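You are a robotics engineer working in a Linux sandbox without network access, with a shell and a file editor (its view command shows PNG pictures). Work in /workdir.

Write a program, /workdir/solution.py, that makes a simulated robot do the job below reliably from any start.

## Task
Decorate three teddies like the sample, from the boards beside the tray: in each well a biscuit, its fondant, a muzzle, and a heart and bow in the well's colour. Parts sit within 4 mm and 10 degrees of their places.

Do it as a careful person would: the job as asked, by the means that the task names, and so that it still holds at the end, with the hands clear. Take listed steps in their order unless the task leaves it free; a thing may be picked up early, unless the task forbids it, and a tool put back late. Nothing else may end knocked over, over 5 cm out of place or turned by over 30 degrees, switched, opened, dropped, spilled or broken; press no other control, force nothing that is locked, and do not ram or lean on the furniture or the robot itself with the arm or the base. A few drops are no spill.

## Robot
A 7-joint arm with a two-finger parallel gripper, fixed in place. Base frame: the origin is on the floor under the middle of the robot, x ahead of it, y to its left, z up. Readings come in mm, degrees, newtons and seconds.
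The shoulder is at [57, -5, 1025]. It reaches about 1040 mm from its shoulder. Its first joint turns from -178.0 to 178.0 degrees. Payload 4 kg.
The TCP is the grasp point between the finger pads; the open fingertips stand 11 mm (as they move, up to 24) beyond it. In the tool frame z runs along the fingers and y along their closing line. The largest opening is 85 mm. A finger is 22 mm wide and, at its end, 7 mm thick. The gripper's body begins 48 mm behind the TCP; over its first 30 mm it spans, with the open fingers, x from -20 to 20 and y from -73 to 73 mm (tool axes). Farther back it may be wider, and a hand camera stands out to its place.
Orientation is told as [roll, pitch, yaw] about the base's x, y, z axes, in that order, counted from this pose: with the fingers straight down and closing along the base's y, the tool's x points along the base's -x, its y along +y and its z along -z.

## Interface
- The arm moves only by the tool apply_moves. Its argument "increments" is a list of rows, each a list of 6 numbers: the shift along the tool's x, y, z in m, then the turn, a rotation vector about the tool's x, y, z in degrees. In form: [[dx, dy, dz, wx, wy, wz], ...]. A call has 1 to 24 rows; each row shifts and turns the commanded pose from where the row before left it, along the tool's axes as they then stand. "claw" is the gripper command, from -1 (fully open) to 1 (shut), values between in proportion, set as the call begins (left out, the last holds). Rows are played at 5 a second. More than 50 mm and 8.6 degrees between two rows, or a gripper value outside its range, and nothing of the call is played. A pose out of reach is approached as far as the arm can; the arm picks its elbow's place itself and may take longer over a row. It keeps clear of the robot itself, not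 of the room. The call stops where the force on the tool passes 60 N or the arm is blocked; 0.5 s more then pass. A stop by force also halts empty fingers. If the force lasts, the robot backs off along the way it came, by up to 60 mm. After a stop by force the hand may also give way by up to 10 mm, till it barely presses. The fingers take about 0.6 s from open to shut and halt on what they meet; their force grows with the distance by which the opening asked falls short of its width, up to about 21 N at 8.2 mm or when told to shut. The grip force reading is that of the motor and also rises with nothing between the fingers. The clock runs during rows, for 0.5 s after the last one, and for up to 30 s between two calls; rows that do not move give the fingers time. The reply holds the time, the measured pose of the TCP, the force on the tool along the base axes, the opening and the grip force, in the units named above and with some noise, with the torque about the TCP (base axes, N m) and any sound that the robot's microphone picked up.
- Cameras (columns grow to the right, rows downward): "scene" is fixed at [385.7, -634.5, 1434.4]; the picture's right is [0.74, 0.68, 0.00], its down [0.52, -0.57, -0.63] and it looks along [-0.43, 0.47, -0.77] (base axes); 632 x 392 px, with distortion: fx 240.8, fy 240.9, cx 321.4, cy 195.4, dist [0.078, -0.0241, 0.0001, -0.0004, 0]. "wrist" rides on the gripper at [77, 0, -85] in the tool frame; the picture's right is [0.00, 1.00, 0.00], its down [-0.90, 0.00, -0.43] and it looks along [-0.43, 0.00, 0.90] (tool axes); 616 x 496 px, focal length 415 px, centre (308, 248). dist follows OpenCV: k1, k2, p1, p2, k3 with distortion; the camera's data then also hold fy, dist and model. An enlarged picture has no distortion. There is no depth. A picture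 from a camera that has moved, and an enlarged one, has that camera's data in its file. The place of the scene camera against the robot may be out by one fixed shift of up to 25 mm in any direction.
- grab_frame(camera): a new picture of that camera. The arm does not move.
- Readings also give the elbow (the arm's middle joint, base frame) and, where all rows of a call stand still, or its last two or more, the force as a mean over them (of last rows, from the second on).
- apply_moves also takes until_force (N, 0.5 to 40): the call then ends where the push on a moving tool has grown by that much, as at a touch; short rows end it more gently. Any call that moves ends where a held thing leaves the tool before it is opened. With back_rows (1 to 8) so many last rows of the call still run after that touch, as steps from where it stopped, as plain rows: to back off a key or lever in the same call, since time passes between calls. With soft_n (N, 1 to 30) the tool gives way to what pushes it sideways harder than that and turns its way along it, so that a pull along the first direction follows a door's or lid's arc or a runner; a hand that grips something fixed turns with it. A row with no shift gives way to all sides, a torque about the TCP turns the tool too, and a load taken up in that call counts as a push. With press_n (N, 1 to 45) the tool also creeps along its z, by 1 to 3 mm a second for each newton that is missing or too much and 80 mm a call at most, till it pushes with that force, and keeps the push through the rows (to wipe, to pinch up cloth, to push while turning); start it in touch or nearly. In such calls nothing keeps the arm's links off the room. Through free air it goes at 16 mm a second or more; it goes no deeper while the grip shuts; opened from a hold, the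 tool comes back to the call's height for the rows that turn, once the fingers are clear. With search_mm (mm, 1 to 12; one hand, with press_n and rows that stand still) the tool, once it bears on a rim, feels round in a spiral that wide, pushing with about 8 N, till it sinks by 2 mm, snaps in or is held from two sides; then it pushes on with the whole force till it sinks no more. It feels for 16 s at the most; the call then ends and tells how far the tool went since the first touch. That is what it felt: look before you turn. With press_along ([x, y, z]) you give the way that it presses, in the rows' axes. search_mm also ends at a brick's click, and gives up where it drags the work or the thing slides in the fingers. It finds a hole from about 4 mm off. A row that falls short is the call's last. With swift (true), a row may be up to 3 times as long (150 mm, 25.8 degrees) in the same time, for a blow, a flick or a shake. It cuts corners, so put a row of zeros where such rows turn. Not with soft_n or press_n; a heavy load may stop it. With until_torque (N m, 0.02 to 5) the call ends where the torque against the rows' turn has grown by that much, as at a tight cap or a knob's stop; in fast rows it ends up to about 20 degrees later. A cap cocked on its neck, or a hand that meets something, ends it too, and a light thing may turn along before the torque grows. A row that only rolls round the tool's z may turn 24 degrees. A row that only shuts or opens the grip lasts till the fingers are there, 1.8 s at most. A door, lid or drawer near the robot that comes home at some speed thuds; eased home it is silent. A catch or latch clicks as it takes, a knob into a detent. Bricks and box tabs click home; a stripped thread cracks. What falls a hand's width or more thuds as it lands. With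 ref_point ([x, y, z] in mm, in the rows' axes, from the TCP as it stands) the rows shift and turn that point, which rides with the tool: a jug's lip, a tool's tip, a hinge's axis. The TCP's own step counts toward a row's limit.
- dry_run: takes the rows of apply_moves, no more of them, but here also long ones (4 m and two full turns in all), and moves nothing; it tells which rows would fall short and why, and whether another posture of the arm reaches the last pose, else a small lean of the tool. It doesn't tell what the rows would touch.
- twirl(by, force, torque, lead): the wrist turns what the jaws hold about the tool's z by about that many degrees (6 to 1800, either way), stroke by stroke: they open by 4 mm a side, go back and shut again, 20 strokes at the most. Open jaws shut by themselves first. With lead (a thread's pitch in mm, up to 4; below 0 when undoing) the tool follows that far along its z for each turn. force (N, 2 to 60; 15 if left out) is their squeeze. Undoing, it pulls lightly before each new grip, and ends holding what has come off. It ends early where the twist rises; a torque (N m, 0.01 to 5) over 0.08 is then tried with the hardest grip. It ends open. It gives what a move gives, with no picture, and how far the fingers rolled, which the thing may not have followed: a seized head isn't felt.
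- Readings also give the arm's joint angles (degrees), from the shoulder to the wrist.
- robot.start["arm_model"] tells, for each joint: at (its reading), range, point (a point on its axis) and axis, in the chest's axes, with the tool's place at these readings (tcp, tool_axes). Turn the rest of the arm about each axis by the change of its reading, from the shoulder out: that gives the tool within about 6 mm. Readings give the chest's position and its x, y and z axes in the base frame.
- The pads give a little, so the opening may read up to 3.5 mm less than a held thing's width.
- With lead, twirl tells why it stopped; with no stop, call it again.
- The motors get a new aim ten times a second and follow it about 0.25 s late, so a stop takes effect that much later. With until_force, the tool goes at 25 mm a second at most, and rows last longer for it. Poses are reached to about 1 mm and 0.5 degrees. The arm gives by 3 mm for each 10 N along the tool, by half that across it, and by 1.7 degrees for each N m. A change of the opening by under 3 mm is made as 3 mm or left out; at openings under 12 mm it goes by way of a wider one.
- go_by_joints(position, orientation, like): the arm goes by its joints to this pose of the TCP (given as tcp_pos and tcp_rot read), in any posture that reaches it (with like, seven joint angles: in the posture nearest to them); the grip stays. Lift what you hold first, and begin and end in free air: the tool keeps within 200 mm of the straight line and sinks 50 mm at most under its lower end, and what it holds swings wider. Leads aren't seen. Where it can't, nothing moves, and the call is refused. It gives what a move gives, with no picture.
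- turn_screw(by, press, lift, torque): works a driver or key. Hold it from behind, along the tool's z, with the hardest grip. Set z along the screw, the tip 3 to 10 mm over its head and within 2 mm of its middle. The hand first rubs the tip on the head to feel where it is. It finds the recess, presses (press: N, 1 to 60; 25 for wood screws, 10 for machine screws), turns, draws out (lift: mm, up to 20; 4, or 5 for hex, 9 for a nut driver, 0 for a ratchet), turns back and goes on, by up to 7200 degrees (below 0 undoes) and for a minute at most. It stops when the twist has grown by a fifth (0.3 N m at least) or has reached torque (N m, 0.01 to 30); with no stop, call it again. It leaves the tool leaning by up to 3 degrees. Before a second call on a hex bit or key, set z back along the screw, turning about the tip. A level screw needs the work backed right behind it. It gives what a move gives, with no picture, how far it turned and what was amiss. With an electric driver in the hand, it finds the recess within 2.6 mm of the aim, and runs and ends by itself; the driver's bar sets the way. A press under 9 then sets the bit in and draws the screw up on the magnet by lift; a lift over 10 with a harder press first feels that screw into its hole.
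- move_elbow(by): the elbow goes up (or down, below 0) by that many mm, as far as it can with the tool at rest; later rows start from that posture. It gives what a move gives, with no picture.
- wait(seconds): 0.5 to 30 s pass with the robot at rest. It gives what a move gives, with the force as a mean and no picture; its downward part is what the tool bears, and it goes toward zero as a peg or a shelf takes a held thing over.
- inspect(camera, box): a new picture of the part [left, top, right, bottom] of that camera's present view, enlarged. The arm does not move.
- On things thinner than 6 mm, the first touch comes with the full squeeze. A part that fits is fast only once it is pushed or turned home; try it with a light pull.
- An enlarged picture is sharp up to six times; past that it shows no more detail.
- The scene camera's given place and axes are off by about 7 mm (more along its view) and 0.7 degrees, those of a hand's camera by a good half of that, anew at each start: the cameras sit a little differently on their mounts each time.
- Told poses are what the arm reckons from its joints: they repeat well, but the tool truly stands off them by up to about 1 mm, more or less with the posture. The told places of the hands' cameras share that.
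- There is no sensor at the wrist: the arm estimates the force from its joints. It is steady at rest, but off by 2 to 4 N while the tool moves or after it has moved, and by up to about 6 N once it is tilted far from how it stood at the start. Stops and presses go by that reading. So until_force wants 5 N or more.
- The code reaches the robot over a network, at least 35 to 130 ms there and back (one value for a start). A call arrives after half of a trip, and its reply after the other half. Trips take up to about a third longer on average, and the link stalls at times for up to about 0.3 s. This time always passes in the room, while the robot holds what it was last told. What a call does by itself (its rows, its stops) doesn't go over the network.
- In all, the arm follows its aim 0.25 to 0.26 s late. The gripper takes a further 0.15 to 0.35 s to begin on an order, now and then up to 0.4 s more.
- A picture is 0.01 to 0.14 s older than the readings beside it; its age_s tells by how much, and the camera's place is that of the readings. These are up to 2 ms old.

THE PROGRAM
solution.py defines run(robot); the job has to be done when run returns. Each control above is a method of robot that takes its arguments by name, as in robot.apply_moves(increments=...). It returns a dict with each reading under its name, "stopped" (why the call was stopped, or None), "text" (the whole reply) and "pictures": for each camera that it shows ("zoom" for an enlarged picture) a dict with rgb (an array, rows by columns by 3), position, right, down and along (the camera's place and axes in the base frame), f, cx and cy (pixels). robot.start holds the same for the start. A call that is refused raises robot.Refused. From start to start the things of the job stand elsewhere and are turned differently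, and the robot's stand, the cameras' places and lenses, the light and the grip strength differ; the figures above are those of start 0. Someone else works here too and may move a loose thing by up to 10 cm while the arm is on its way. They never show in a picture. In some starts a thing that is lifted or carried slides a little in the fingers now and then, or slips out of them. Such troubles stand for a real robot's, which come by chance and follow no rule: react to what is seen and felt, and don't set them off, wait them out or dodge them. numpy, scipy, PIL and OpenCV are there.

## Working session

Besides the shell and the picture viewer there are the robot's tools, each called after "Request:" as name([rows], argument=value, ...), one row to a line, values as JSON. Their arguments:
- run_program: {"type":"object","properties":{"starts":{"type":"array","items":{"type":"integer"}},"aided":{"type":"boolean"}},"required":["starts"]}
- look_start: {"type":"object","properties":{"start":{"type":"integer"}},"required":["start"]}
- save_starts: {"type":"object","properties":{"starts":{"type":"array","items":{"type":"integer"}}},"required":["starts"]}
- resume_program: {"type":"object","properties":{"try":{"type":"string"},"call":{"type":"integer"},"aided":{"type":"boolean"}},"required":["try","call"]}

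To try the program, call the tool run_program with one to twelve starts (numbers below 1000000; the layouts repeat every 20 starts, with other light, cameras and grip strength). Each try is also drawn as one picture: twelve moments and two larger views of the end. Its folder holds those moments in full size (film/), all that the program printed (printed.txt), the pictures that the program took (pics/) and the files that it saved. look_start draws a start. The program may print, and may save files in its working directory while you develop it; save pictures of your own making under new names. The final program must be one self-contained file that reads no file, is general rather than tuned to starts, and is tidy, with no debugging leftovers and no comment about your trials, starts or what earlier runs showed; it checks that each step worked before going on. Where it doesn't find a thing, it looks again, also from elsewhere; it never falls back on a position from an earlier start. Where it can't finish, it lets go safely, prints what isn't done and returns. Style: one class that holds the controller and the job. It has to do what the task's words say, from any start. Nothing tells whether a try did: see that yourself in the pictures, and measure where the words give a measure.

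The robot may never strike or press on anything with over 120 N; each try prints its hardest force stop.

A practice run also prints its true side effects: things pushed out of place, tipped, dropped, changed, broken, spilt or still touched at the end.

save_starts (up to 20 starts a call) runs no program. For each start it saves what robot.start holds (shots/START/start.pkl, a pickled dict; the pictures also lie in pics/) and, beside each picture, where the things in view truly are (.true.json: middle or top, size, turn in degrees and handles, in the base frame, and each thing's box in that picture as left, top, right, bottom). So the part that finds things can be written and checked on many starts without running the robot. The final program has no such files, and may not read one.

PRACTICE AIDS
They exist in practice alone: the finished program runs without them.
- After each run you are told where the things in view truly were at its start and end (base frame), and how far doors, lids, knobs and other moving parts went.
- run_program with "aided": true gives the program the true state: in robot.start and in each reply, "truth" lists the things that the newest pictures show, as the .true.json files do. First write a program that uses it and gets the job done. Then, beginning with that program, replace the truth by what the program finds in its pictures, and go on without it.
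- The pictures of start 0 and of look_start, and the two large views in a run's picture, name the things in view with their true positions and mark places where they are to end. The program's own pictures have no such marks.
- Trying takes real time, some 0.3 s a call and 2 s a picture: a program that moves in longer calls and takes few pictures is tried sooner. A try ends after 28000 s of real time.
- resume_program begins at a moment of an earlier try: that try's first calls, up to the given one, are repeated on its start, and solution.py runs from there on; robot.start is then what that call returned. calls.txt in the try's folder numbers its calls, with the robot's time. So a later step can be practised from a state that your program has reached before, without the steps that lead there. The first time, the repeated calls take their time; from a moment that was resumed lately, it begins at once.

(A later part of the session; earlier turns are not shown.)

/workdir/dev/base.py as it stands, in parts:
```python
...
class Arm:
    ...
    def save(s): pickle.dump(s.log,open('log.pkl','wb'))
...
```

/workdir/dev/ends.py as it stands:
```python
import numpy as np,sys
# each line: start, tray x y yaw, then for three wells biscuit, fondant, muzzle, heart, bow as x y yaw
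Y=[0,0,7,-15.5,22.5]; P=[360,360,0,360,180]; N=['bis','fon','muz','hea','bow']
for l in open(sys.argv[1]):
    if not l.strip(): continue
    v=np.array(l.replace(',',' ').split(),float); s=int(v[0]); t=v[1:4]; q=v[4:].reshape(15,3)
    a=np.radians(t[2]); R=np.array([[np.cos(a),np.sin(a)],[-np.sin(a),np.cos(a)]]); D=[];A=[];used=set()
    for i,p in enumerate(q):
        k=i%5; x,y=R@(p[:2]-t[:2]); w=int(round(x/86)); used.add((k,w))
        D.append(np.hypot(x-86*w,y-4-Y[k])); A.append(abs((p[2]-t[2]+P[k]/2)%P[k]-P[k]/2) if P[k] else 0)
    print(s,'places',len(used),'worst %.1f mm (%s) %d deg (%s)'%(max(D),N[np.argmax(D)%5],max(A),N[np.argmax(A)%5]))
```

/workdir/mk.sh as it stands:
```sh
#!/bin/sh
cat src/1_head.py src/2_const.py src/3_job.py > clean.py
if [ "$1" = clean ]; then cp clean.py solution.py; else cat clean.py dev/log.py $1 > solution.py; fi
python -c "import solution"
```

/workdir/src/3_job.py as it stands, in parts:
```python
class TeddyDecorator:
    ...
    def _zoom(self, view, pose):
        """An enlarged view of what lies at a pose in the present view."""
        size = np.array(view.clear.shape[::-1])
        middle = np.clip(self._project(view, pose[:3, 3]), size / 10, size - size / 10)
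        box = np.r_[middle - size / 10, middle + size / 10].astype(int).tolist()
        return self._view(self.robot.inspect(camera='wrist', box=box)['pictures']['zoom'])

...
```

```bash
cd /workdir && cat > dev/e2.txt <<'E'
305 573 370 -49 519 437 -48 519 437 -48 525 441 -49 508 425 -50 538 452 -48 576 372 -49 576 373 -49 582 377 -49 565 362 -50 593 388 -48 633 308 -49 633 307 -49 638 312 -49 621 296 -51 650 322 -49
306 438 437 -48 384 505 -48 384 505 -48 388 510 -48 372 494 -50 401 520 -48 441 439 -48 441 439 -48 446 444 -48 430 429 -50 459 454 -48 499 375 -49 499 375 -49 503 380 -49 486 365 -50 516 390 -48
307 526 380 -44 467 444 -44 467 444 -44 472 447 -45 456 432 -45 483 460 -43 528 384 -45 529 383 -44 533 387 -66 518 372 -46 544 400 -44 589 322 -44 591 324 -44 595 329 -44 579 312 -46 607 341 -43
308 553 323 -58 511 400 -58 512 401 -58 517 403 -38 497 392 -59 530 411 -58 556 326 -58 557 326 -59 560 329 -59 543 318 -60 576 339 -58 601 253 -59 601 253 -59 607 257 -59 587 244 -60 620 264 -59
309 438 395 -47 382 462 -47 382 461 -47 387 465 -47 371 451 -47 399 476 -46 441 399 -47 441 399 -47 445 403 -45 430 388 -49 457 414 -46 499 334 -47 500 335 -47 505 340 -45 488 324 -47 516 351 -46
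E
python dev/ends.py dev/e2.txt
python - <<'E'
from PIL import Image, ImageDraw
import glob
runs=sorted(glob.glob('runs/039_start30*')+glob.glob('runs/040_start30*'))
W=Image.new('RGB',(1600,5*300))
for k,r in enumerate(runs):
    fs=sorted(glob.glob(r+'/pics/*_wrist.png'),key=lambda f:int(f.split('/')[-1].split('_')[0]))
    im=Image.open(fs[-3]).crop((0,70,616,300)).resize((800,299)); ImageDraw.Draw(im).text((4,4),r,fill='yellow'); W.paste(im,(k%2*800,k//2*300))
W.save('pics/a.png')
E
```

```text
305 places 15 worst 2.4 mm (hea) 2 deg (hea)
306 places 15 worst 1.8 mm (muz) 2 deg (hea)
307 places 15 worst 2.0 mm (bis) 2 deg (hea)
308 places 15 worst 3.2 mm (fon) 2 deg (hea)
309 places 15 worst 1.4 mm (bis) 2 deg (hea)
```

View /workdir/pics/a.png

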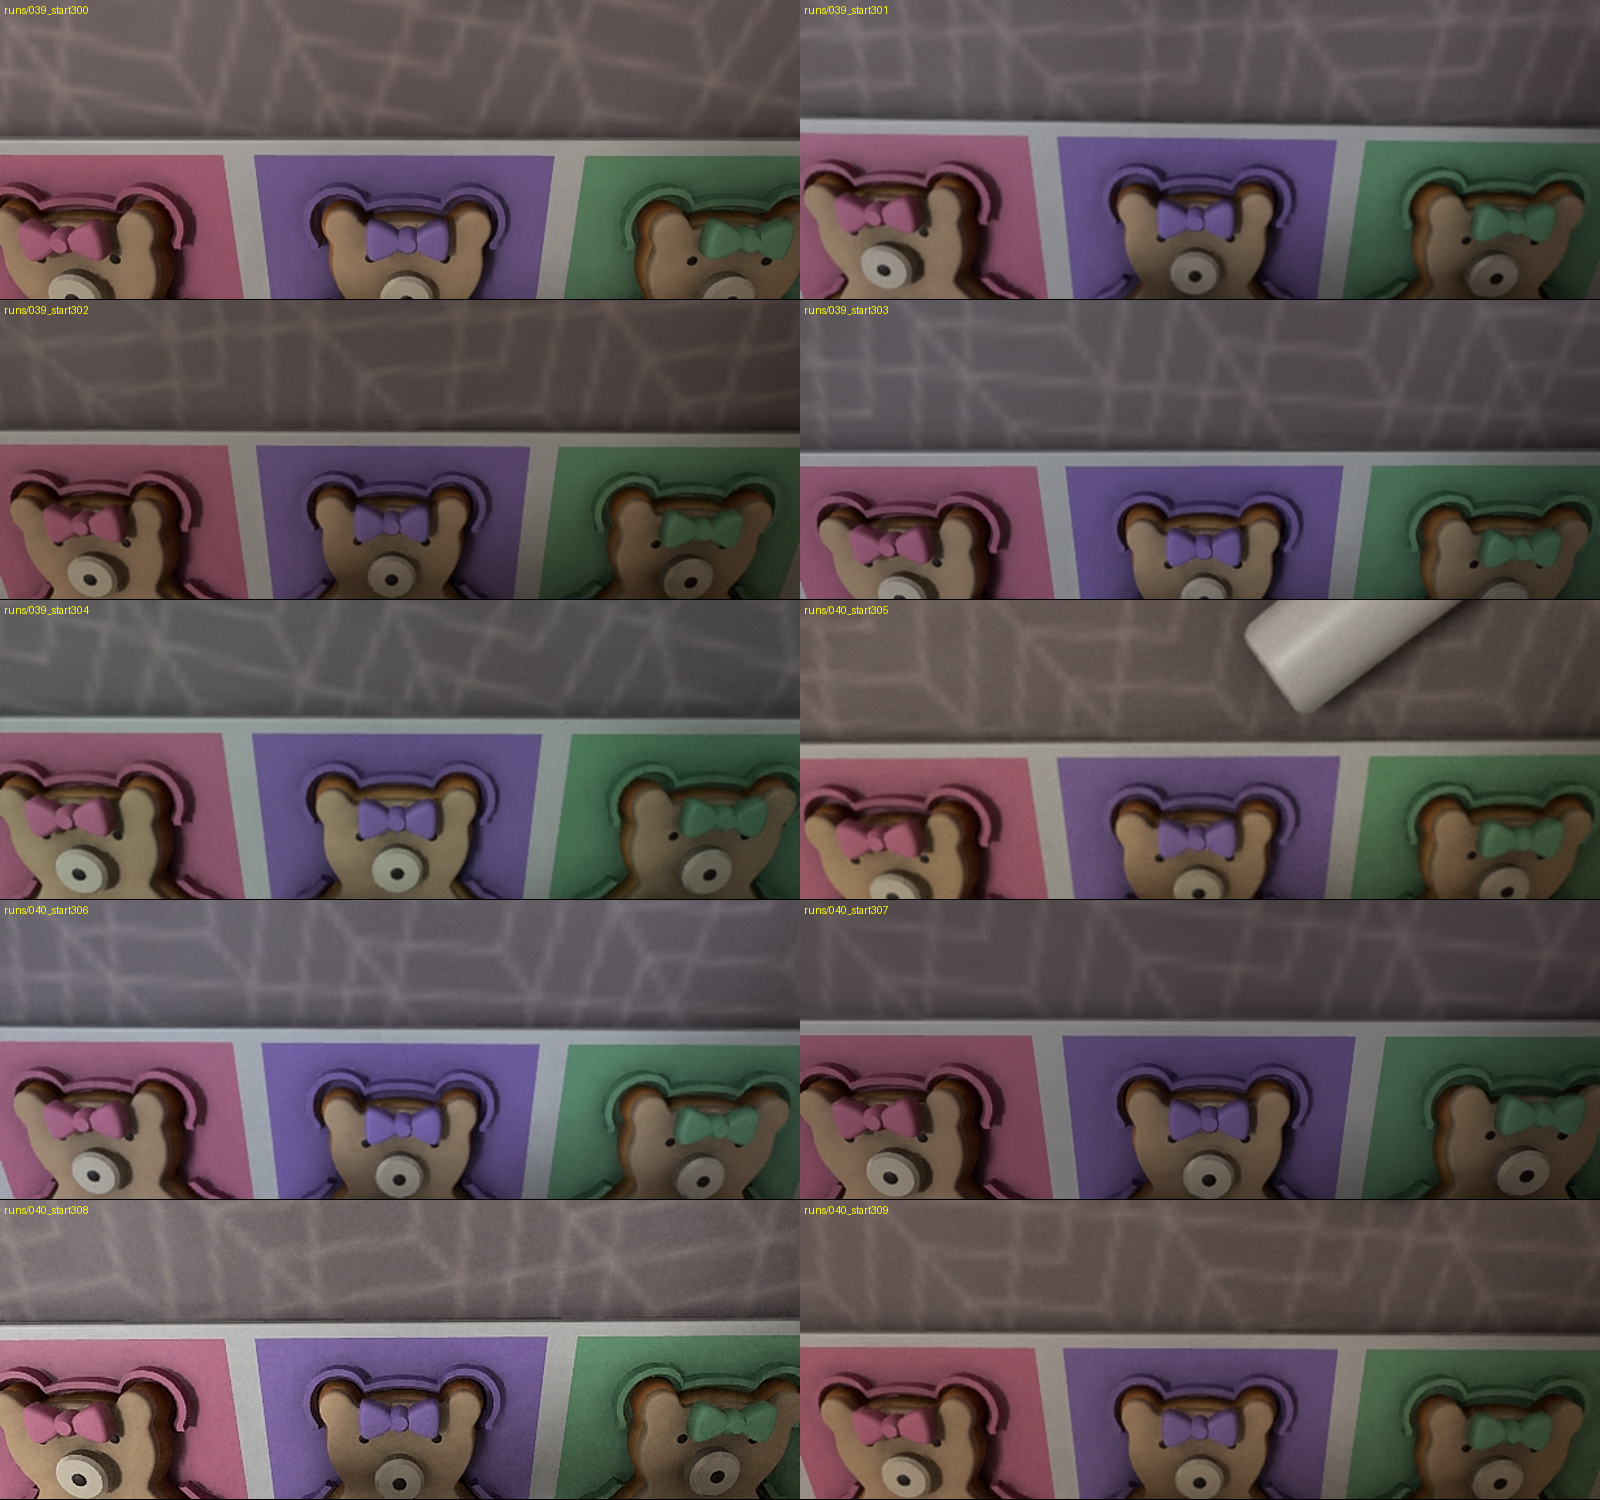

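```bash
cd /workdir && cat > dev/endpics.py <<'E'
from PIL import Image, ImageDraw
import glob,sys
runs=sys.argv[1:]
W=Image.new('RGB',(616*3,(len(runs)+2)//3*250))
for k,r in enumerate(runs):
    fs=sorted(glob.glob(r+'/pics/*_wrist.png'),key=lambda f:int(f.split('/')[-1].split('_')[0]))
    im=Image.open(fs[-4]).crop((0,0,616,250)); ImageDraw.Draw(im).text((4,236),r,fill='yellow'); W.paste(im,(k%3*616,k//3*250))
W.save('pics/a.png')
E
cat > dev/sheet.py <<'E'
from PIL import Image, ImageDraw
import glob,sys
r=sys.argv[1]; a,b=int(sys.argv[2]),int(sys.argv[3]); out=sys.argv[4] if len(sys.argv)>4 else 'pics/b.png'
num=lambda f:int(f.split('/')[-1].split('_')[0])
fs=[f for f in sorted(glob.glob(r+'/pics/*_wrist.png'),key=num) if a<=num(f)<=b]
n=8; w,h=230,185
W=Image.new('RGB',(n*w,(len(fs)+n-1)//n*h))
for k,f in enumerate(fs):
    im=Image.open(f).resize((w,h),Image.LANCZOS); ImageDraw.Draw(im).text((3,3),str(num(f)),fill='yellow'); W.paste(im,(k%n*w,k//n*h))
W.save(out)
E
python dev/endpics.py runs/039_start30* runs/040_start30*; python dev/sheet.py runs/040_start308 55 345
for r in runs/039_start30* runs/040_start30*; do echo $r $(ls $r/pics/*_wrist.png | wc -l) $(ls $r/pics/*_zoom.png | wc -l); done
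```

```text
runs/039_start300 103 13
runs/039_start301 98 12
runs/039_start302 96 12
runs/039_start303 96 12
runs/039_start304 102 12
runs/040_start305 102 12
runs/040_start306 96 12
runs/040_start307 99 12
runs/040_start308 120 20
runs/040_start309 96 12
```

View /workdir/pics/a.png

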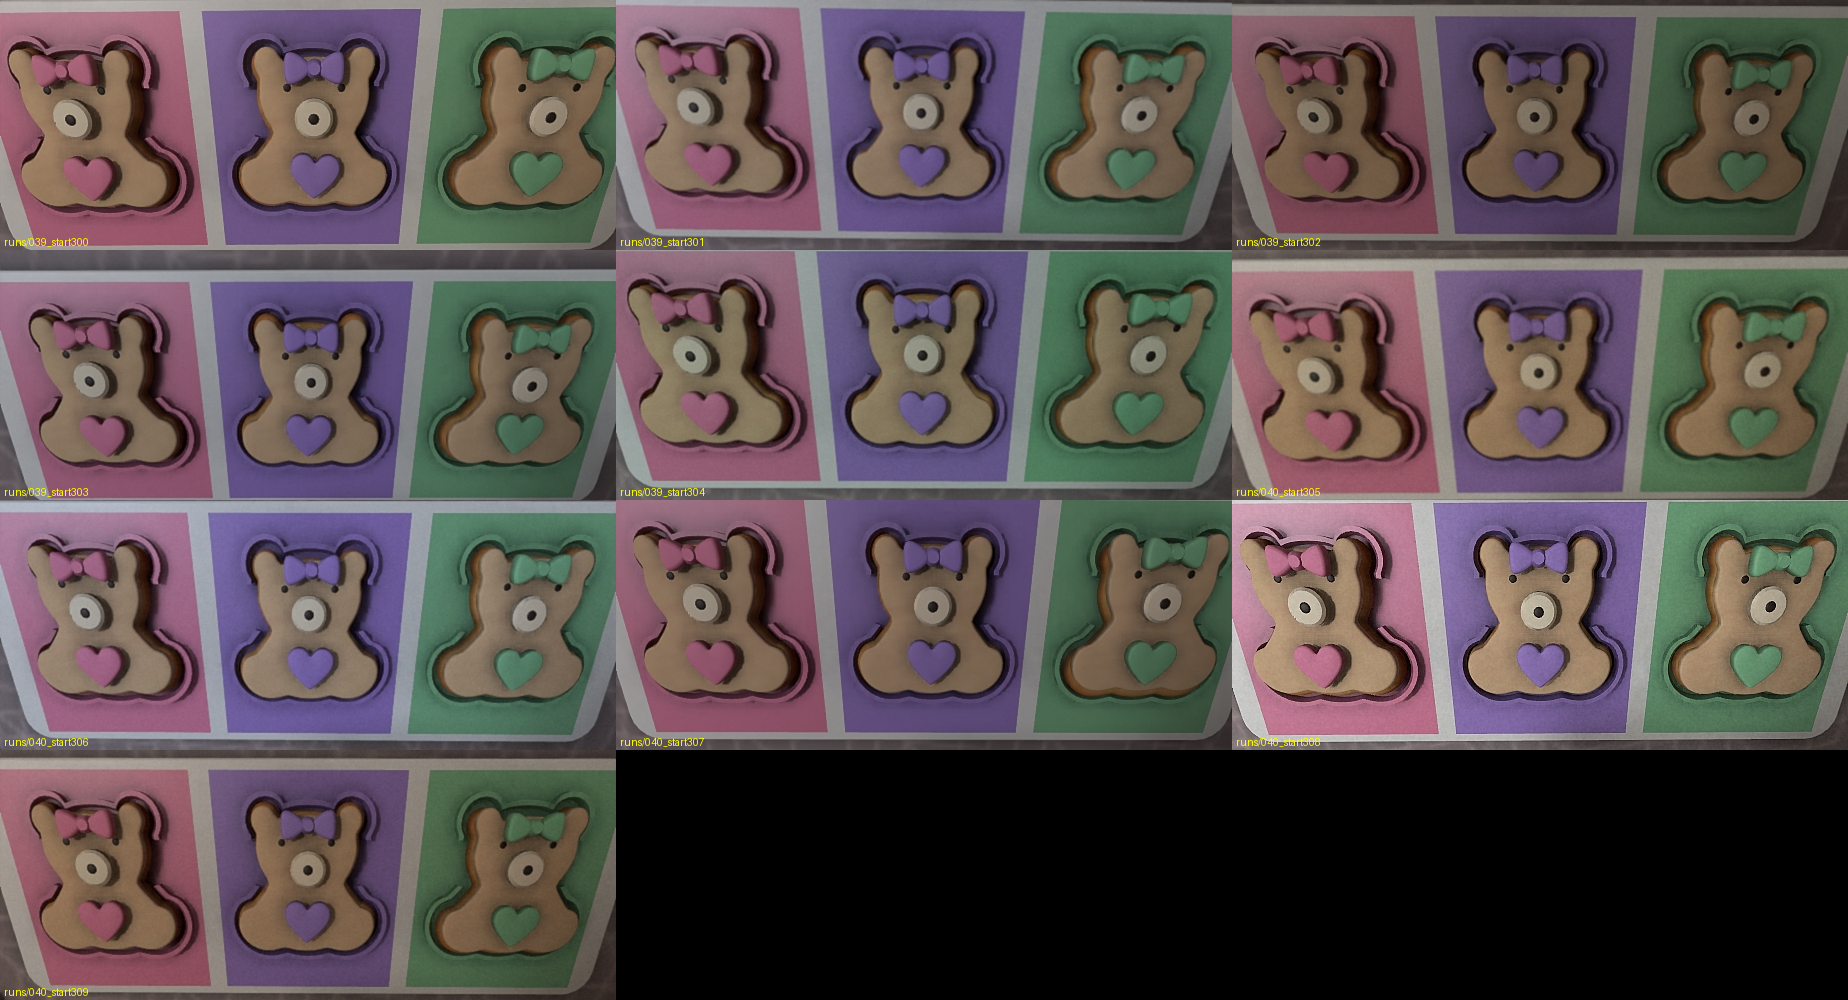

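View /workdir/pics/b.png

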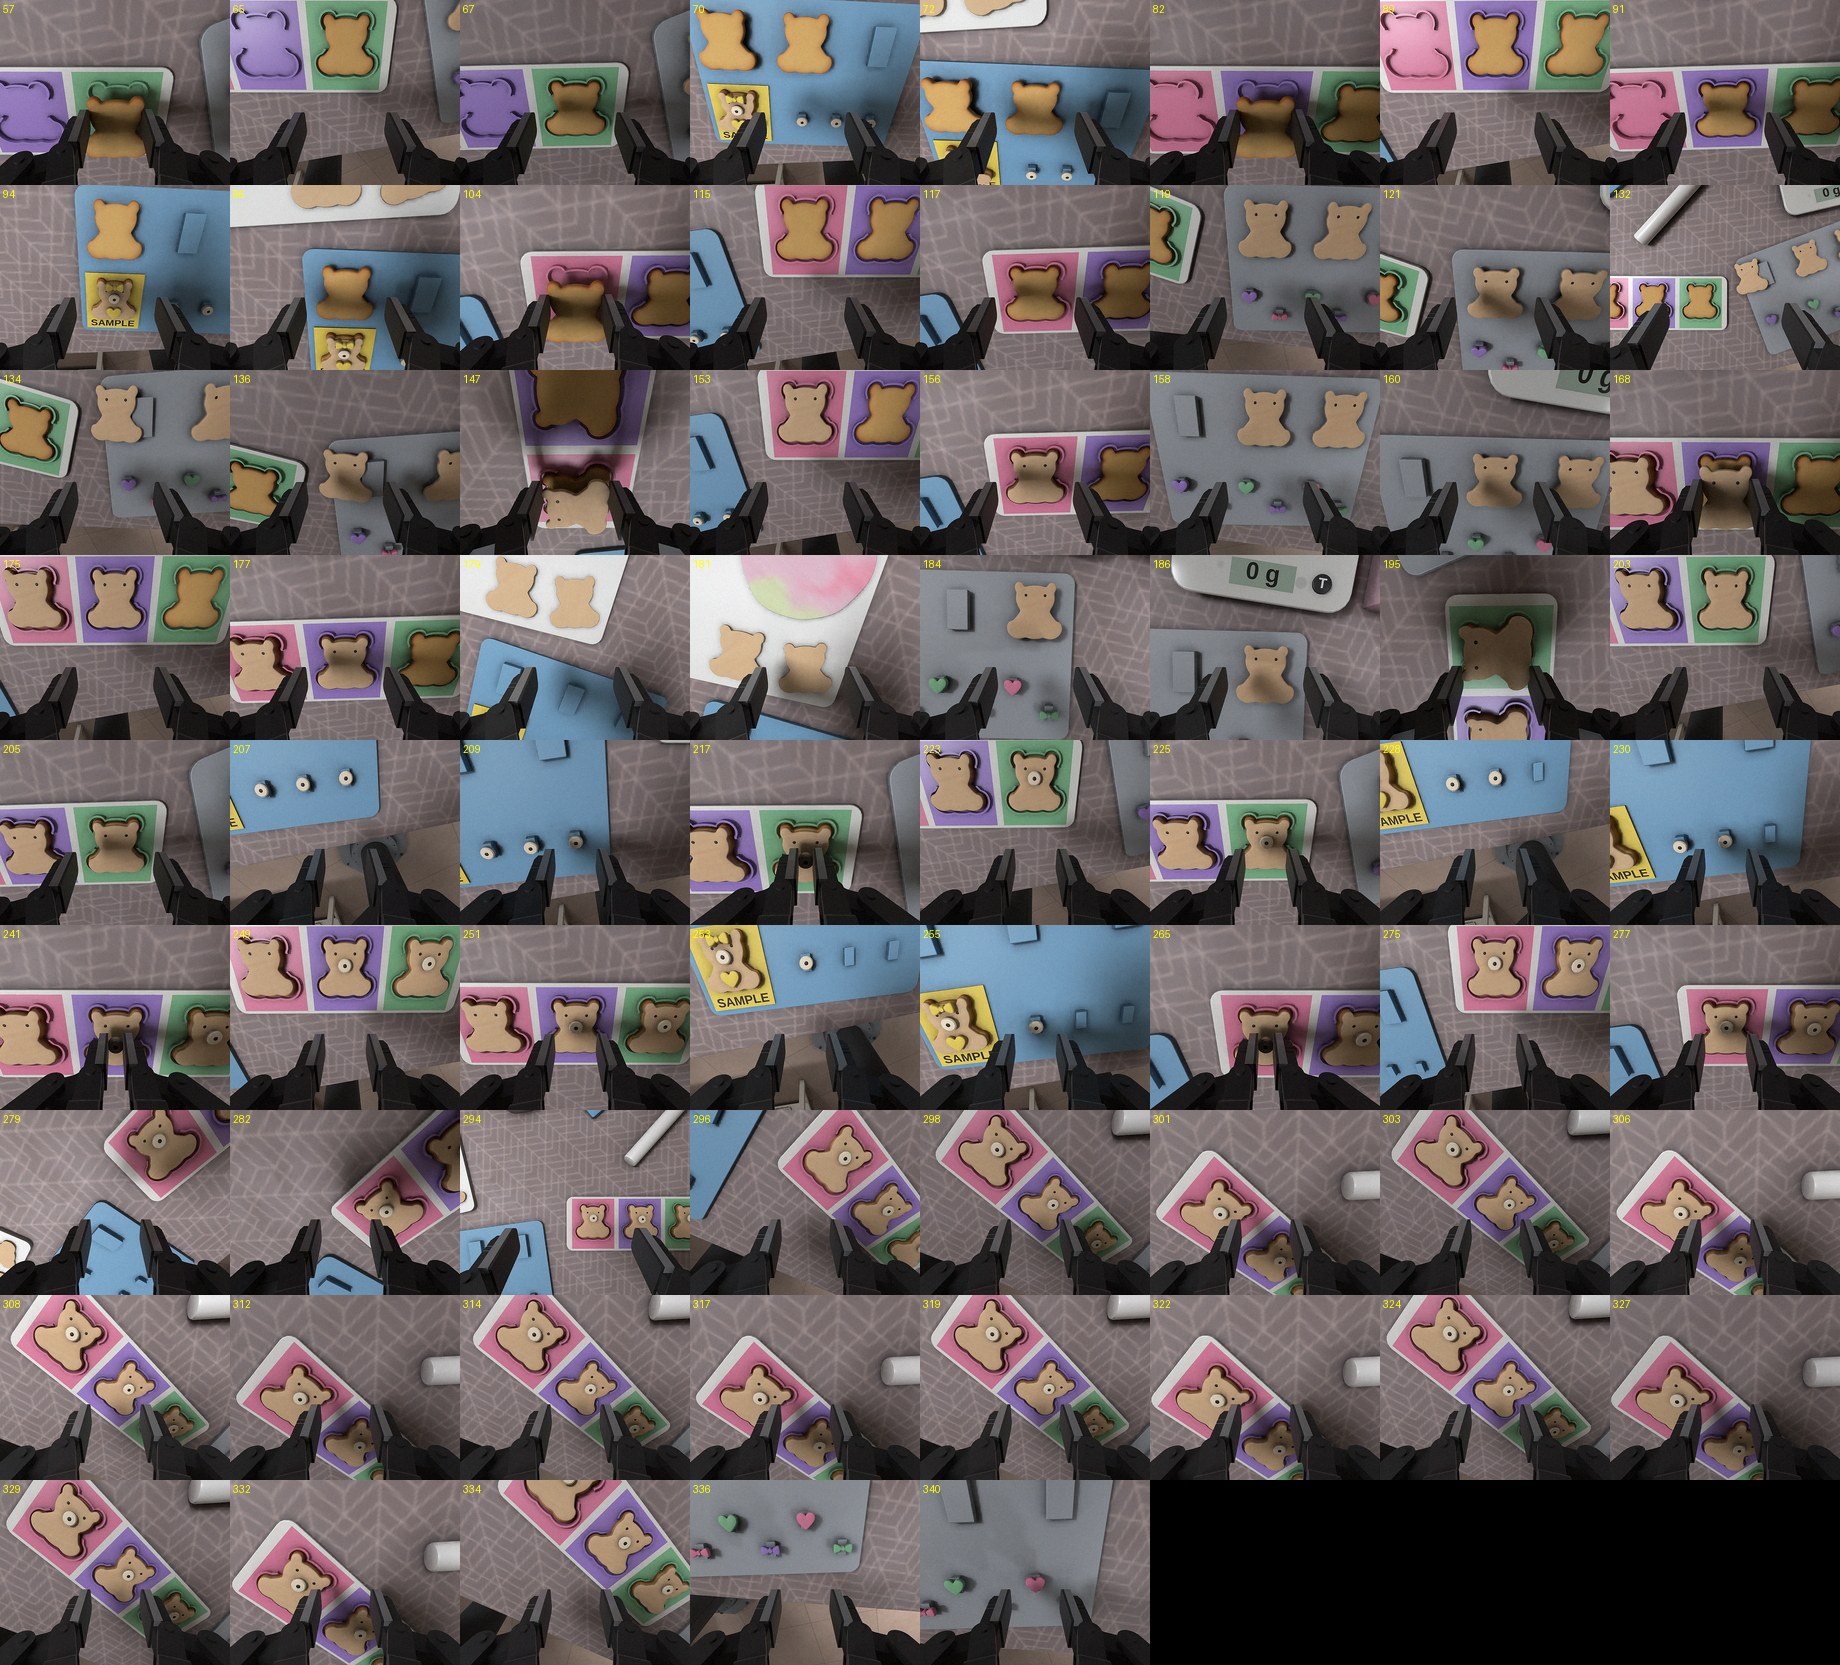

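```bash
cd /workdir && sed -n 277,300p runs/040_start308/calls.txt | tr '\n' ';'; echo; python - <<'E'
from PIL import Image, ImageDraw
r='runs/040_start308/pics/'
import glob
fs=[r+'277_wrist.png',r+'279_wrist.png',glob.glob(r+'28*_zoom.png')[0],r+'282_wrist.png',r+'294_wrist.png',r+'298_wrist.png']
W=Image.new('RGB',(616*3,496*2))
for k,f in enumerate(fs):
    im=Image.open(f).resize((616,496)); ImageDraw.Draw(im).text((3,3),f,fill='yellow'); W.paste(im,(k%3*616,k//3*496))
W.save('pics/a.png')
E
cat runs/040_start308/pics/279_wrist.json; cat dev/off.py
```

```text
277 395.0 s inspect;278 396.4 s apply_moves;279 396.5 s grab_frame;280 398.1 s apply_moves;281 398.1 s grab_frame;282 398.5 s inspect;283 400.1 s apply_moves;284 400.2 s grab_frame;285 401.8 s apply_moves;286 401.9 s grab_frame;287 402.1 s inspect;288 403.5 s apply_moves;289 403.6 s grab_frame;290 405.3 s apply_moves;291 405.4 s grab_frame;292 405.7 s inspect;293 407.1 s apply_moves;294 407.2 s grab_frame;295 409.0 s apply_moves;296 409.1 s grab_frame;297 412.4 s apply_moves;298 412.6 s grab_frame;299 412.8 s inspect;300 414.4 s apply_moves;
{"position": [541.5, 443.3, 935.8], "right": [-0.2291, -0.9734, -0.0011], "down": [-0.8796, 0.2065, 0.4285], "along": [-0.417, 0.0991, -0.9035], "f": 415.2, "cx": 308.0, "cy": 248.0, "age_s": 0.034}import pickle,sys,cv2,numpy as np,copy
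sys.path.insert(0,'.')
from clean import *
np.set_printoptions(suppress=True, precision=1, linewidth=200)
def load(run):
    P=pickle.load(open(run+'/pics.pkl','rb'))
    j=TeddyDecorator.__new__(TeddyDecorator)
    def view(i):
        p=P[i-1]; j.eye=p['eye']; j.white=p['white']; j.tray=p['tray']; j.reading=p['reading']; j.done={}
        return j._view({**p['pic'],'rgb':cv2.imdecode(p['pic']['rgb'],1)})
    return j,P,view
```

View /workdir/pics/a.png

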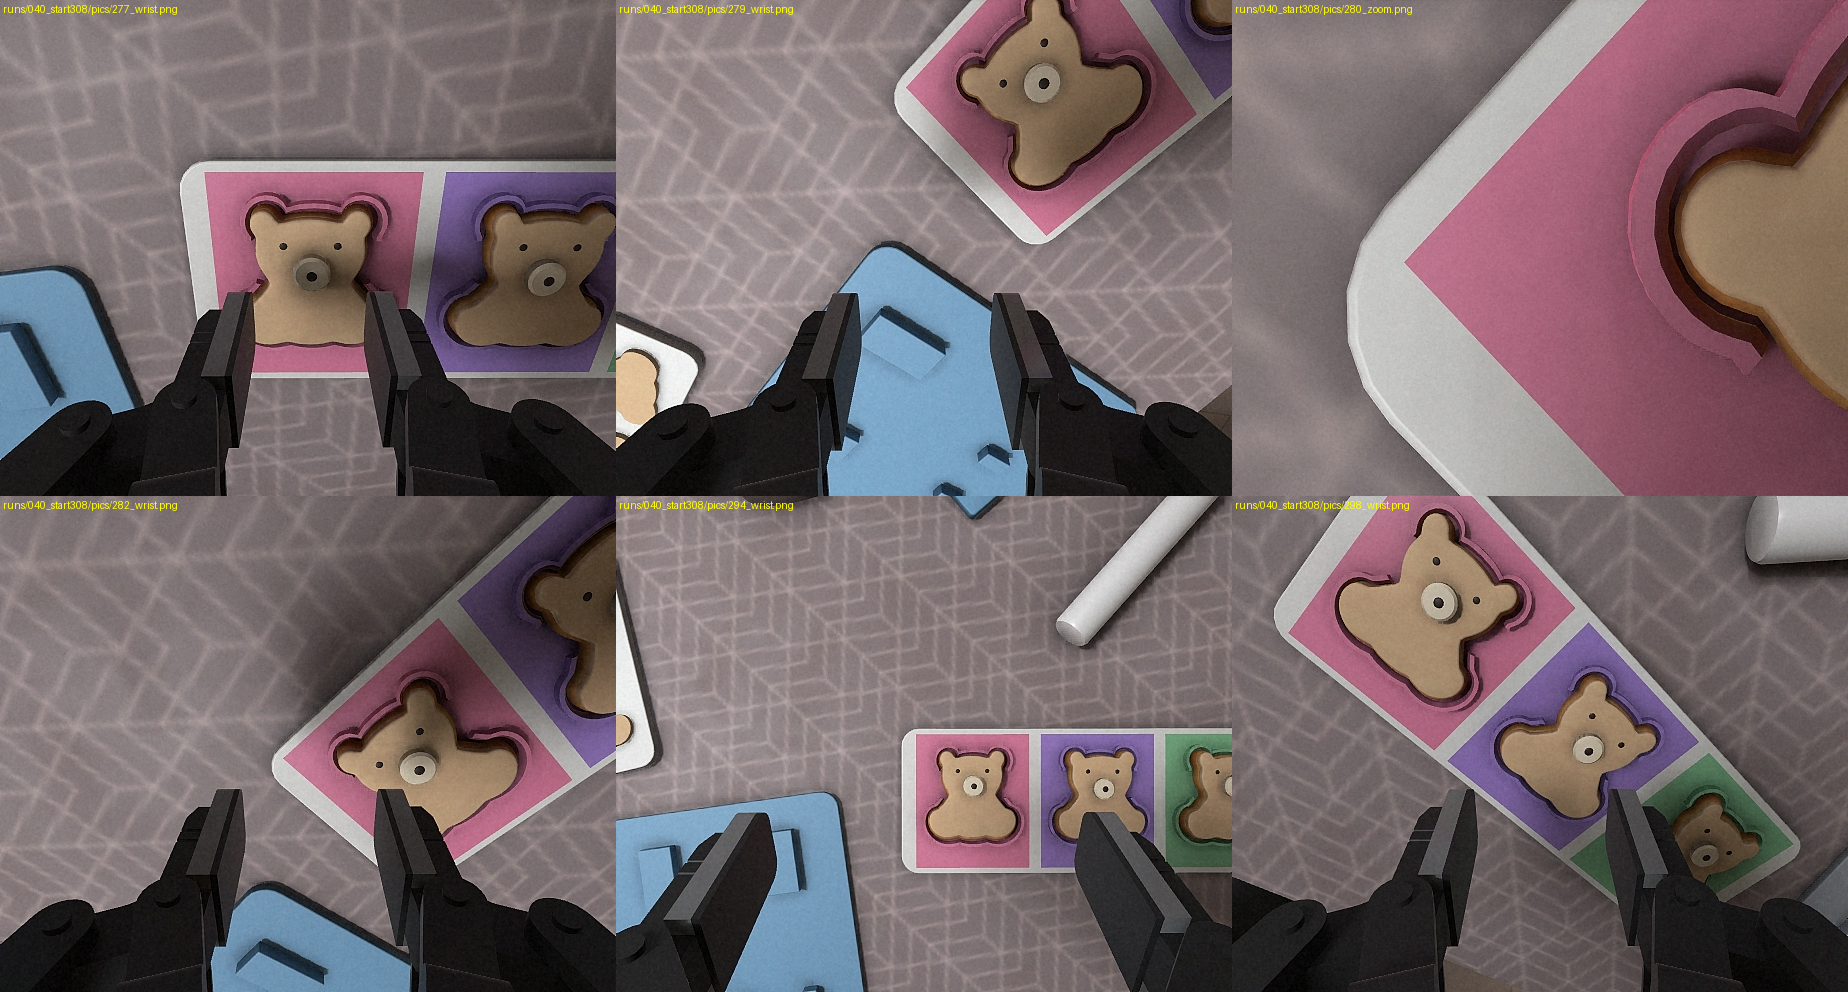

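```bash
cd /workdir && sed -n 245,277p runs/040_start308/calls.txt | tr '\n' ';'; echo; grep -h "locate heart\|locate bow" runs/0[2-3]*/log.txt | grep -v None | python -c "
import sys,re,numpy as np
R={}
for l in sys.stdin:
    m=re.search(r'locate (\w+) \((\S+) (\S+) (\S+) y\S+ t(\S+)\) m (\S+)',l)
    R.setdefault(m[1],[]).append((float(m[4]),float(m[5]),float(m[6])))
for k,v in R.items():
    v=np.array(v)
    for name,sel in (('peg/top',v[:,0]>760.5),('low',v[:,0]<=760.5)):
        print(k,name,sel.sum(),np.percentile(v[sel,2],[0,1,5,25,50]).round(2))
"; ./mk.sh
```

```text
245 360.8 s apply_moves;246 360.9 s grab_frame;247 364.8 s apply_moves;248 366.2 s apply_moves;249 367.8 s apply_moves;250 368.6 s apply_moves;251 369.4 s apply_moves;252 370.2 s apply_moves;253 372.0 s apply_moves;254 373.8 s apply_moves;255 375.0 s apply_moves;256 379.6 s apply_moves;257 379.7 s grab_frame;258 382.4 s apply_moves;259 382.5 s grab_frame;260 384.1 s apply_moves;261 384.2 s grab_frame;262 384.4 s inspect;263 385.9 s apply_moves;264 386.0 s grab_frame;265 387.7 s apply_moves;266 387.8 s grab_frame;267 388.0 s inspect;268 389.5 s apply_moves;269 389.6 s grab_frame;270 391.2 s apply_moves;271 391.3 s grab_frame;272 391.5 s inspect;273 392.9 s apply_moves;274 393.0 s grab_frame;275 394.6 s apply_moves;276 394.7 s grab_frame;277 395.0 s inspect;
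heart peg/top 228 [0.91 0.96 0.98 0.99 0.99]
heart low 171 [0.7  0.8  0.84 0.89 0.97]
bow peg/top 225 [0.94 0.96 0.97 0.99 1.  ]
bow low 208 [0.79 0.84 0.9  0.99 1.  ]
```

Request:
run_program(starts=[308], aided=true)

```text
start 308: the program ran to its end; ended at 664 s after 479 calls; force stops 0; side effects: none; picture: runs/041_start308/film.png
truly, at the start (base frame, mm): teddy tray middle [552.0, 323.0, 754.0], turned -58.0 degrees; bare teddy biscuit middle [300.0, 614.0, 765.0], turned -51.0 degrees; fondant teddy cover middle [705.0, 179.0, 764.0], turned -38.0 degrees; sugar muzzle middle [277.0, 489.0, 764.0], turned -51.0 degrees; tummy heart middle [768.0, 27.0, 764.0], turned -38.0 degrees; sugar bow middle [654.0, 77.0, 765.0], turned -38.0 degrees; bare teddy biscuit middle [352.0, 550.0, 765.0], turned -51.0 degrees; fondant teddy cover middle [770.0, 129.0, 764.0], turned -38.0 degrees; sugar muzzle middle [306.0, 454.0, 764.0], turned -51.0 degrees; tummy heart middle [641.0, 125.0, 764.0], turned -38.0 degrees; sugar bow middle [718.0, 28.0, 765.0], turned -38.0 degrees; bare teddy biscuit middle [404.0, 487.0, 765.0], turned -51.0 degrees; fondant teddy cover middle [835.0, 79.0, 764.0], turned -38.0 degrees; sugar muzzle middle [335.0, 419.0, 764.0], turned -51.0 degrees; tummy heart middle [704.0, 76.0, 764.0], turned -38.0 degrees; sugar bow middle [781.0, -21.0, 764.0], turned -38.0 degrees
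truly, at the end (base frame, mm): teddy tray middle [552.0, 323.0, 754.0], turned -58.0 degrees; bare teddy biscuit middle [511.0, 398.0, 758.0], turned -58.0 degrees; fondant teddy cover middle [511.0, 399.0, 763.0], turned -58.0 degrees; sugar muzzle middle [517.0, 403.0, 767.0], turned -58.0 degrees; tummy heart middle [498.0, 390.0, 767.0], turned -60.0 degrees; sugar bow middle [530.0, 411.0, 767.0], turned -57.0 degrees; bare teddy biscuit middle [556.0, 325.0, 758.0], turned -58.0 degrees; fondant teddy cover middle [556.0, 325.0, 763.0], turned -58.0 degrees; sugar muzzle middle [561.0, 328.0, 767.0], turned -58.0 degrees; tummy heart middle [542.0, 317.0, 767.0], turned -60.0 degrees; sugar bow middle [574.0, 337.0, 767.0], turned -58.0 degrees; bare teddy biscuit middle [600.0, 252.0, 758.0], turned -58.0 degrees; fondant teddy cover middle [600.0, 252.0, 763.0], turned -58.0 degrees; sugar muzzle middle [606.0, 255.0, 767.0], turned -59.0 degrees; tummy heart middle [588.0, 243.0, 767.0], turned -60.0 degrees; sugar bow middle [620.0, 264.0, 767.0], turned -58.0 degrees
truly, parts that move: kitchen scale tare button slides from 0 (shut) to 2 (open) mm: -0 at the start, -0 to -0 on the way, -0 at the end; pink gift box lid turns from 0 (shut) to 125 (open) degrees: -0 at the start, -0 to -0 on the way, -0 at the end
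All three teddies are decorated.
worst [1.8 2.  0. ] 
cpu 44 pics 120 notes 14 slips 2
```

```bash
cd /workdir && python dev/digest.py runs/041_start308; grep -n "layout\|FILL 0 heart" -A0 runs/041_start308/log.txt | cut -c1-420; awk '/FILL 0 heart/{f=1} f&&n++<45' runs/041_start308/log.txt | cut -c1-170; grep "choose\|SLIP\|stop" runs/041_start308/log.txt | cut -c1-100 | head -40
```

```text
== runs/041_start308
0 fondant: S p40(0,t0) g0/1.6 x p43(0,t0) g0/1.3 DRAG T x p46(0,t0) g0/1.4 DRAG T x p49(0,t0) g0/1.8 x p52(0,t0) g0/1.5 S x p55(-5,t7) g6/3.9 =1.0/0
2 bow: =0.7/0
8:  69 c33 p14 layout {'muzzle': '(-0.1 6.6 0.0 y-0.0 t0.0)', 'heart': '(-0.0 -15.7 0.0 y0.1 t0.0)', 'bow': '(-0.1 22.4 0.0 y0.6 t0.0)'} {('biscuit', 'golden'): 3, ('fondant', 'tan'): 3, ('muzzle', 'cream'): 3, ('heart', 'pink'): 1, ('heart', 'purple'): 1, ('heart', 'green'): 1, ('bow', 'pink'): 1, ('bow', 'purple'): 1, ('bow', 'green'): 1}
--
129: 478 c327 p83 FILL 0 heart
 478 c327 p83 FILL 0 heart
 484 c332 p85   locate heart (768.3 28.2 762.6 y-37.5 t0.0) m 0.99 dots 0
 484 c332 p85  measure heart None (768.3 28.1 762.2 y-37.6 t0.0) true(768 27 z762-766 y-38 t0)  
 484 c332 p85   choose 0 tilt 0 overlap 5.5 twist 50
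 491 c337 p85   grip ask 14.3 w 17.9 F 13.7 overlap 5.1
 500 c341 p86   held heart [-0.8  1.3 -1.7 -0. ] (499.5 392.3 775.9 y-58.2 t0.1) true(499 391 z775-781 y-60 t4) w 17.9
 509 c350 p88   locate heart (498.4 390.8 764.8 y-60.2 t0.0) m 0.99 dots 0
 509 c350 p88   rim heart pink 0.054 true(498 390 z764-769 y-60 t0)
 509 c350 p88  measure heart 0 (498.3 390.7 764.2 y-60.3 t0.0) true(498 390 z764-769 y-60 t0) [ 0.6  0.  -2.2] 
 509 c350 p88 FILL 1 heart
 514 c355 p90   locate heart (641.8 125.8 761.7 y-37.2 t0.0) m 0.99 dots 0
 514 c355 p90  measure heart None (641.9 125.9 762.2 y-37.2 t0.0) true(641 125 z762-767 y-38 t0)  
 514 c355 p90   choose 0 tilt 0 overlap 5.5 twist 40
 522 c361 p90   grip ask 14.3 w 17.9 F 13.7 overlap 5.3
 527 c364 p91   held heart [-0.2 -0.3 -0.   0. ] (543.1 317.3 777.3 y-58.0 t0.1) true(542 317 z777-782 y-58 t0) w 17.9
 536 c373 p93   locate heart (543.6 317.5 764.9 y-59.9 t0.0) m 0.99 dots 0
 536 c373 p93   rim heart purple 0.059 true(543 317 z764-769 y-60 t0)
 536 c373 p93  measure heart 1 (543.4 317.4 764.2 y-60.0 t0.0) true(543 317 z764-769 y-60 t0) [ 0.3 -0.  -1.8] 
 536 c373 p93 FILL 2 heart
 541 c378 p95   locate heart (704.8 76.9 761.8 y-37.7 t0.0) m 1.00 dots 0
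 541 c378 p95  measure heart None (704.9 77.0 762.2 y-37.6 t0.0) true(704 76 z762-766 y-38 t0)  
 541 c378 p95   choose 0 tilt 0 overlap 5.5 twist 45
 548 c382 p95   grip ask 14.3 w 17.9 F 14.5 overlap 5.7
 552 c385 p96   held heart [ 0.  0. -0.  0.] (588.1 244.0 777.6 y-58.3 t0.1) true(587 243 z777-782 y-59 t0) w 17.9
 562 c394 p98   locate heart (588.4 243.7 765.2 y-59.7 t0.0) m 0.99 dots 0
 562 c394 p98   rim heart green 0.056 true(588 243 z764-769 y-60 t0)
 562 c394 p98  measure heart 2 (588.2 243.6 764.2 y-59.6 t0.0) true(588 243 z764-769 y-60 t0) [ 0.7 -0.  -1.4] 
 562 c394 p98 FILL 0 bow
 566 c399 p100   locate bow (654.9 77.5 762.4 y142.3 t0.0) m 1.00 dots 0
 566 c399 p100  measure bow None (654.8 77.5 762.2 y-37.7 t0.0) true(654 77 z762-767 y-38 t0)  
 566 c399 p100   choose 0 tilt 0 overlap 5.0 twist 45
 575 c406 p100   grip ask 16.4 w 19.6 F 13.4 overlap 5.3
 582 c410 p101   held bow [-0.4  0.1 -0.2 -0. ] (530.7 411.5 777.4 y-57.3 t0.1) true(531 411 z777-783 y-57 t0) w 19.6
 592 c419 p103   locate bow (531.1 411.3 765.7 y122.3 t0.0) m 0.99 dots 0
 592 c419 p103   rim bow pink 0.107 true(530 411 z764-769 y-57 t0)
 592 c419 p103  measure bow 0 (530.8 411.0 764.2 y-57.2 t0.0) true(530 411 z764-769 y-57 t0) [0.5 0.1 0.3] 
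 592 c419 p103 FILL 1 bow
 597 c424 p105   locate bow (718.3 28.8 762.8 y142.5 t0.0) m 1.00 dots 0
 597 c424 p105  measure bow None (718.2 28.7 762.2 y-37.4 t0.0) true(718 28 z762-767 y-38 t0)  
 597 c424 p105   choose 0 tilt 0 overlap 5.0 twist 50
 603 c428 p105   grip ask 16.4 w 19.6 F 13.7 overlap 4.9
 610 c431 p106   held bow [-0.3 -0.3  0.  -0. ] (575.0 337.7 777.1 y-58.0 t0.2) true(575 337 z777-782 y-58 t0) w 19.6
 620 c441 p108   locate bow (574.5 337.2 764.0 y121.9 t0.0) m 1.00 dots 0
 620 c441 p108   rim bow purple 0.100 true(574 337 z764-769 y-58 t0)
 620 c441 p108  measure bow 1 (574.6 337.3 764.2 y-58.1 t0.0) true(574 337 z764-769 y-58 t0) [-0.3 -0.8 -0.3] 
  45 c18 p7 stop touch [546.0, 319.7, 779.2] 10.4
  73 c37 p16   choose 0 tilt 0 overlap 5.0 twist -15
 107 c64 p22   choose 0 tilt 0 overlap 5.0 twist 7
 130 c83 p27   choose 0 tilt 0 overlap 5.0 twist -22
 161 c106 p32   choose 0 tilt 0 overlap 5.0 twist -29
 188 c126 p37   choose 0 tilt 0 overlap 4.3 twist 36
 200 c133 p37 !! stop SLIP [635.1, 271.6, 798.7] 34.4
 206 c139 p40   choose 0 tilt 0 overlap 1.6 twist 28
 222 c151 p43   choose 0 tilt 0 overlap 1.3 twist 29
 230 c154 p43 !! stop touch [662.0, 221.3, 782.3] 0.0
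 244 c163 p46   choose 0 tilt 0 overlap 1.4 twist 30
 252 c166 p46 !! stop touch [648.0, 205.7, 782.3] 0.0
 265 c175 p49   choose 0 tilt 0 overlap 1.8 twist 31
 282 c188 p52   choose 0 tilt 0 overlap 1.5 twist 33
 292 c195 p52 !! stop SLIP [637.4, 200.5, 800.3] 33.3
 302 c204 p55   choose 6 tilt 1 overlap 3.9 twist -80
 333 c223 p60   choose 0 tilt 6 overlap 4.3 twist 42
 361 c243 p65   choose 2 tilt 15 overlap 4.3 twist -45
 397 c267 p70   choose 0 tilt 0 overlap 5.7 twist -17
 427 c289 p75   choose 0 tilt 0 overlap 5.7 twist -22
 456 c311 p80   choose 0 tilt 0 overlap 5.7 twist -27
 484 c332 p85   choose 0 tilt 0 overlap 5.5 twist 50
 514 c355 p90   choose 0 tilt 0 overlap 5.5 twist 40
 541 c378 p95   choose 0 tilt 0 overlap 5.5 twist 45
 566 c399 p100   choose 0 tilt 0 overlap 5.0 twist 45
 597 c424 p105   choose 0 tilt 0 overlap 5.0 twist 50
 625 c446 p110   choose 0 tilt 6 overlap 5.0 twist 54
```

```bash
cd /workdir && awk '/FILL 0 fondant/{f=1} /FILL 1 fondant/{f=0} f' runs/041_start308/log.txt | grep -v locate | cut -c1-150; echo; grep -h -B1 -A3 "choose . tilt .* overlap [12]\.[0-9]" runs/03[2-7]*/log.txt | grep "measure fondant\|grip ask 3[0-9]\|grip ask 4\|choose\|pick failed fondant" | grep -A3 "measure fondant" | cut -c1-130 | head -60
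```

```text
 184 c122 p35 FILL 0 fondant
 188 c126 p37  measure fondant None (706.0 179.7 762.2 y-37.7 t0.0) true(705 179 z762-766 y-38 t0)  
 188 c126 p37   choose 0 tilt 0 overlap 4.3 twist 36
 196 c131 p37   grip ask 34.6 w 38.1 F 13.8 overlap 3.2
 200 c133 p37 !! stop SLIP [635.1, 271.6, 798.7] 34.4
 200 c133 p37 !!  put failed fondant true(670 219 z755-759 y-41 t0)
 202 c135 p38 scan [635. 272.] [(771, 130), (835, 80), (670, 220)] true(670 219 z755-759 y-41 t0)
 206 c139 p40  measure fondant None (670.6 219.3 755.2 y-41.4 t0.0) true(670 219 z755-759 y-41 t0)  
 206 c139 p40   choose 0 tilt 0 overlap 1.6 twist 28
 213 c143 p40   grip ask 34.6 w 34.4 F 0.2 overlap -1.2
 216 c145 p40 !!  pick failed fondant true(664 223 z755-759 y-40 t0)
 218 c147 p41 scan [676. 225.] [(771, 130), (835, 80), (665, 224)] true(664 223 z755-759 y-40 t0)
 222 c151 p43  measure fondant None (664.5 223.7 754.9 y-39.9 t0.0) true(664 223 z755-759 y-40 t0)  
 222 c151 p43   choose 0 tilt 0 overlap 1.3 twist 29
 222 c151 p43 !! DRAG
 230 c154 p43 !! stop touch [662.0, 221.3, 782.3] 0.0
 236 c157 p43 !!  pick failed fondant true(650 208 z755-759 y-40 t0)
 239 c159 p44 scan [644. 203.] [(771, 130), (835, 80), (650, 209)] true(650 208 z755-759 y-40 t0)
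 244 c163 p46  measure fondant None (650.3 208.6 755.5 y-39.7 t0.0) true(650 208 z755-759 y-40 t0)  
 244 c163 p46   choose 0 tilt 0 overlap 1.4 twist 30
 244 c163 p46 !! DRAG
 252 c166 p46 !! stop touch [648.0, 205.7, 782.3] 0.0
 257 c169 p46 !!  pick failed fondant true(634 192 z755-759 y-40 t0)
 261 c171 p47 scan [630. 188.] [(771, 130), (835, 80), (634, 193)] true(634 192 z755-759 y-40 t0)
 265 c175 p49  measure fondant None (634.3 192.1 755.4 y-39.7 t0.0) true(634 192 z755-759 y-40 t0)  
 265 c175 p49   choose 0 tilt 0 overlap 1.8 twist 31
 273 c180 p49   grip ask 34.6 w 34.4 F 0.3 overlap -0.8
 276 c182 p49 !!  pick failed fondant true(633 193 z755-759 y-38 t0)
 278 c184 p50 scan [639. 198.] [(771, 130), (835, 80), (634, 194)] true(633 193 z755-759 y-38 t0)
 282 c188 p52  measure fondant None (633.6 193.7 755.1 y-38.1 t0.0) true(633 193 z755-759 y-38 t0)  
 282 c188 p52   choose 0 tilt 0 overlap 1.5 twist 33
 290 c194 p52   grip ask 34.6 w 37.2 F 11.9 overlap 0.8
 292 c195 p52 !! stop SLIP [637.4, 200.5, 800.3] 33.3
 296 c198 p52 !!  pick failed fondant true(621 189 z750-760 y-61 t7)
 298 c200 p53 scan [638. 200.] [(771, 130), (835, 80), (622, 190)] true(621 189 z750-760 y-61 t7)
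 302 c204 p55  measure fondant None (621.1 189.2 753.5 y-61.1 t6.7) true(621 189 z750-760 y-61 t7)  
 302 c204 p55   choose 6 tilt 1 overlap 3.9 twist -80
 311 c208 p55   grip ask 47.5 w 50.7 F 15.1 overlap 3.2
 317 c211 p56 !!   held fondant [ 0. -0.  0. -0.] (511.4 398.9 777.3 y-58.4 t0.2) true(512 399 z777-781 y-58 t1) w 50.4
 328 c219 p58  measure fondant 0 (511.6 400.0 761.2 y-57.9 t0.0) true(511 399 z761-764 y-58 t0) [-0.6  0.8  0.3] 
```

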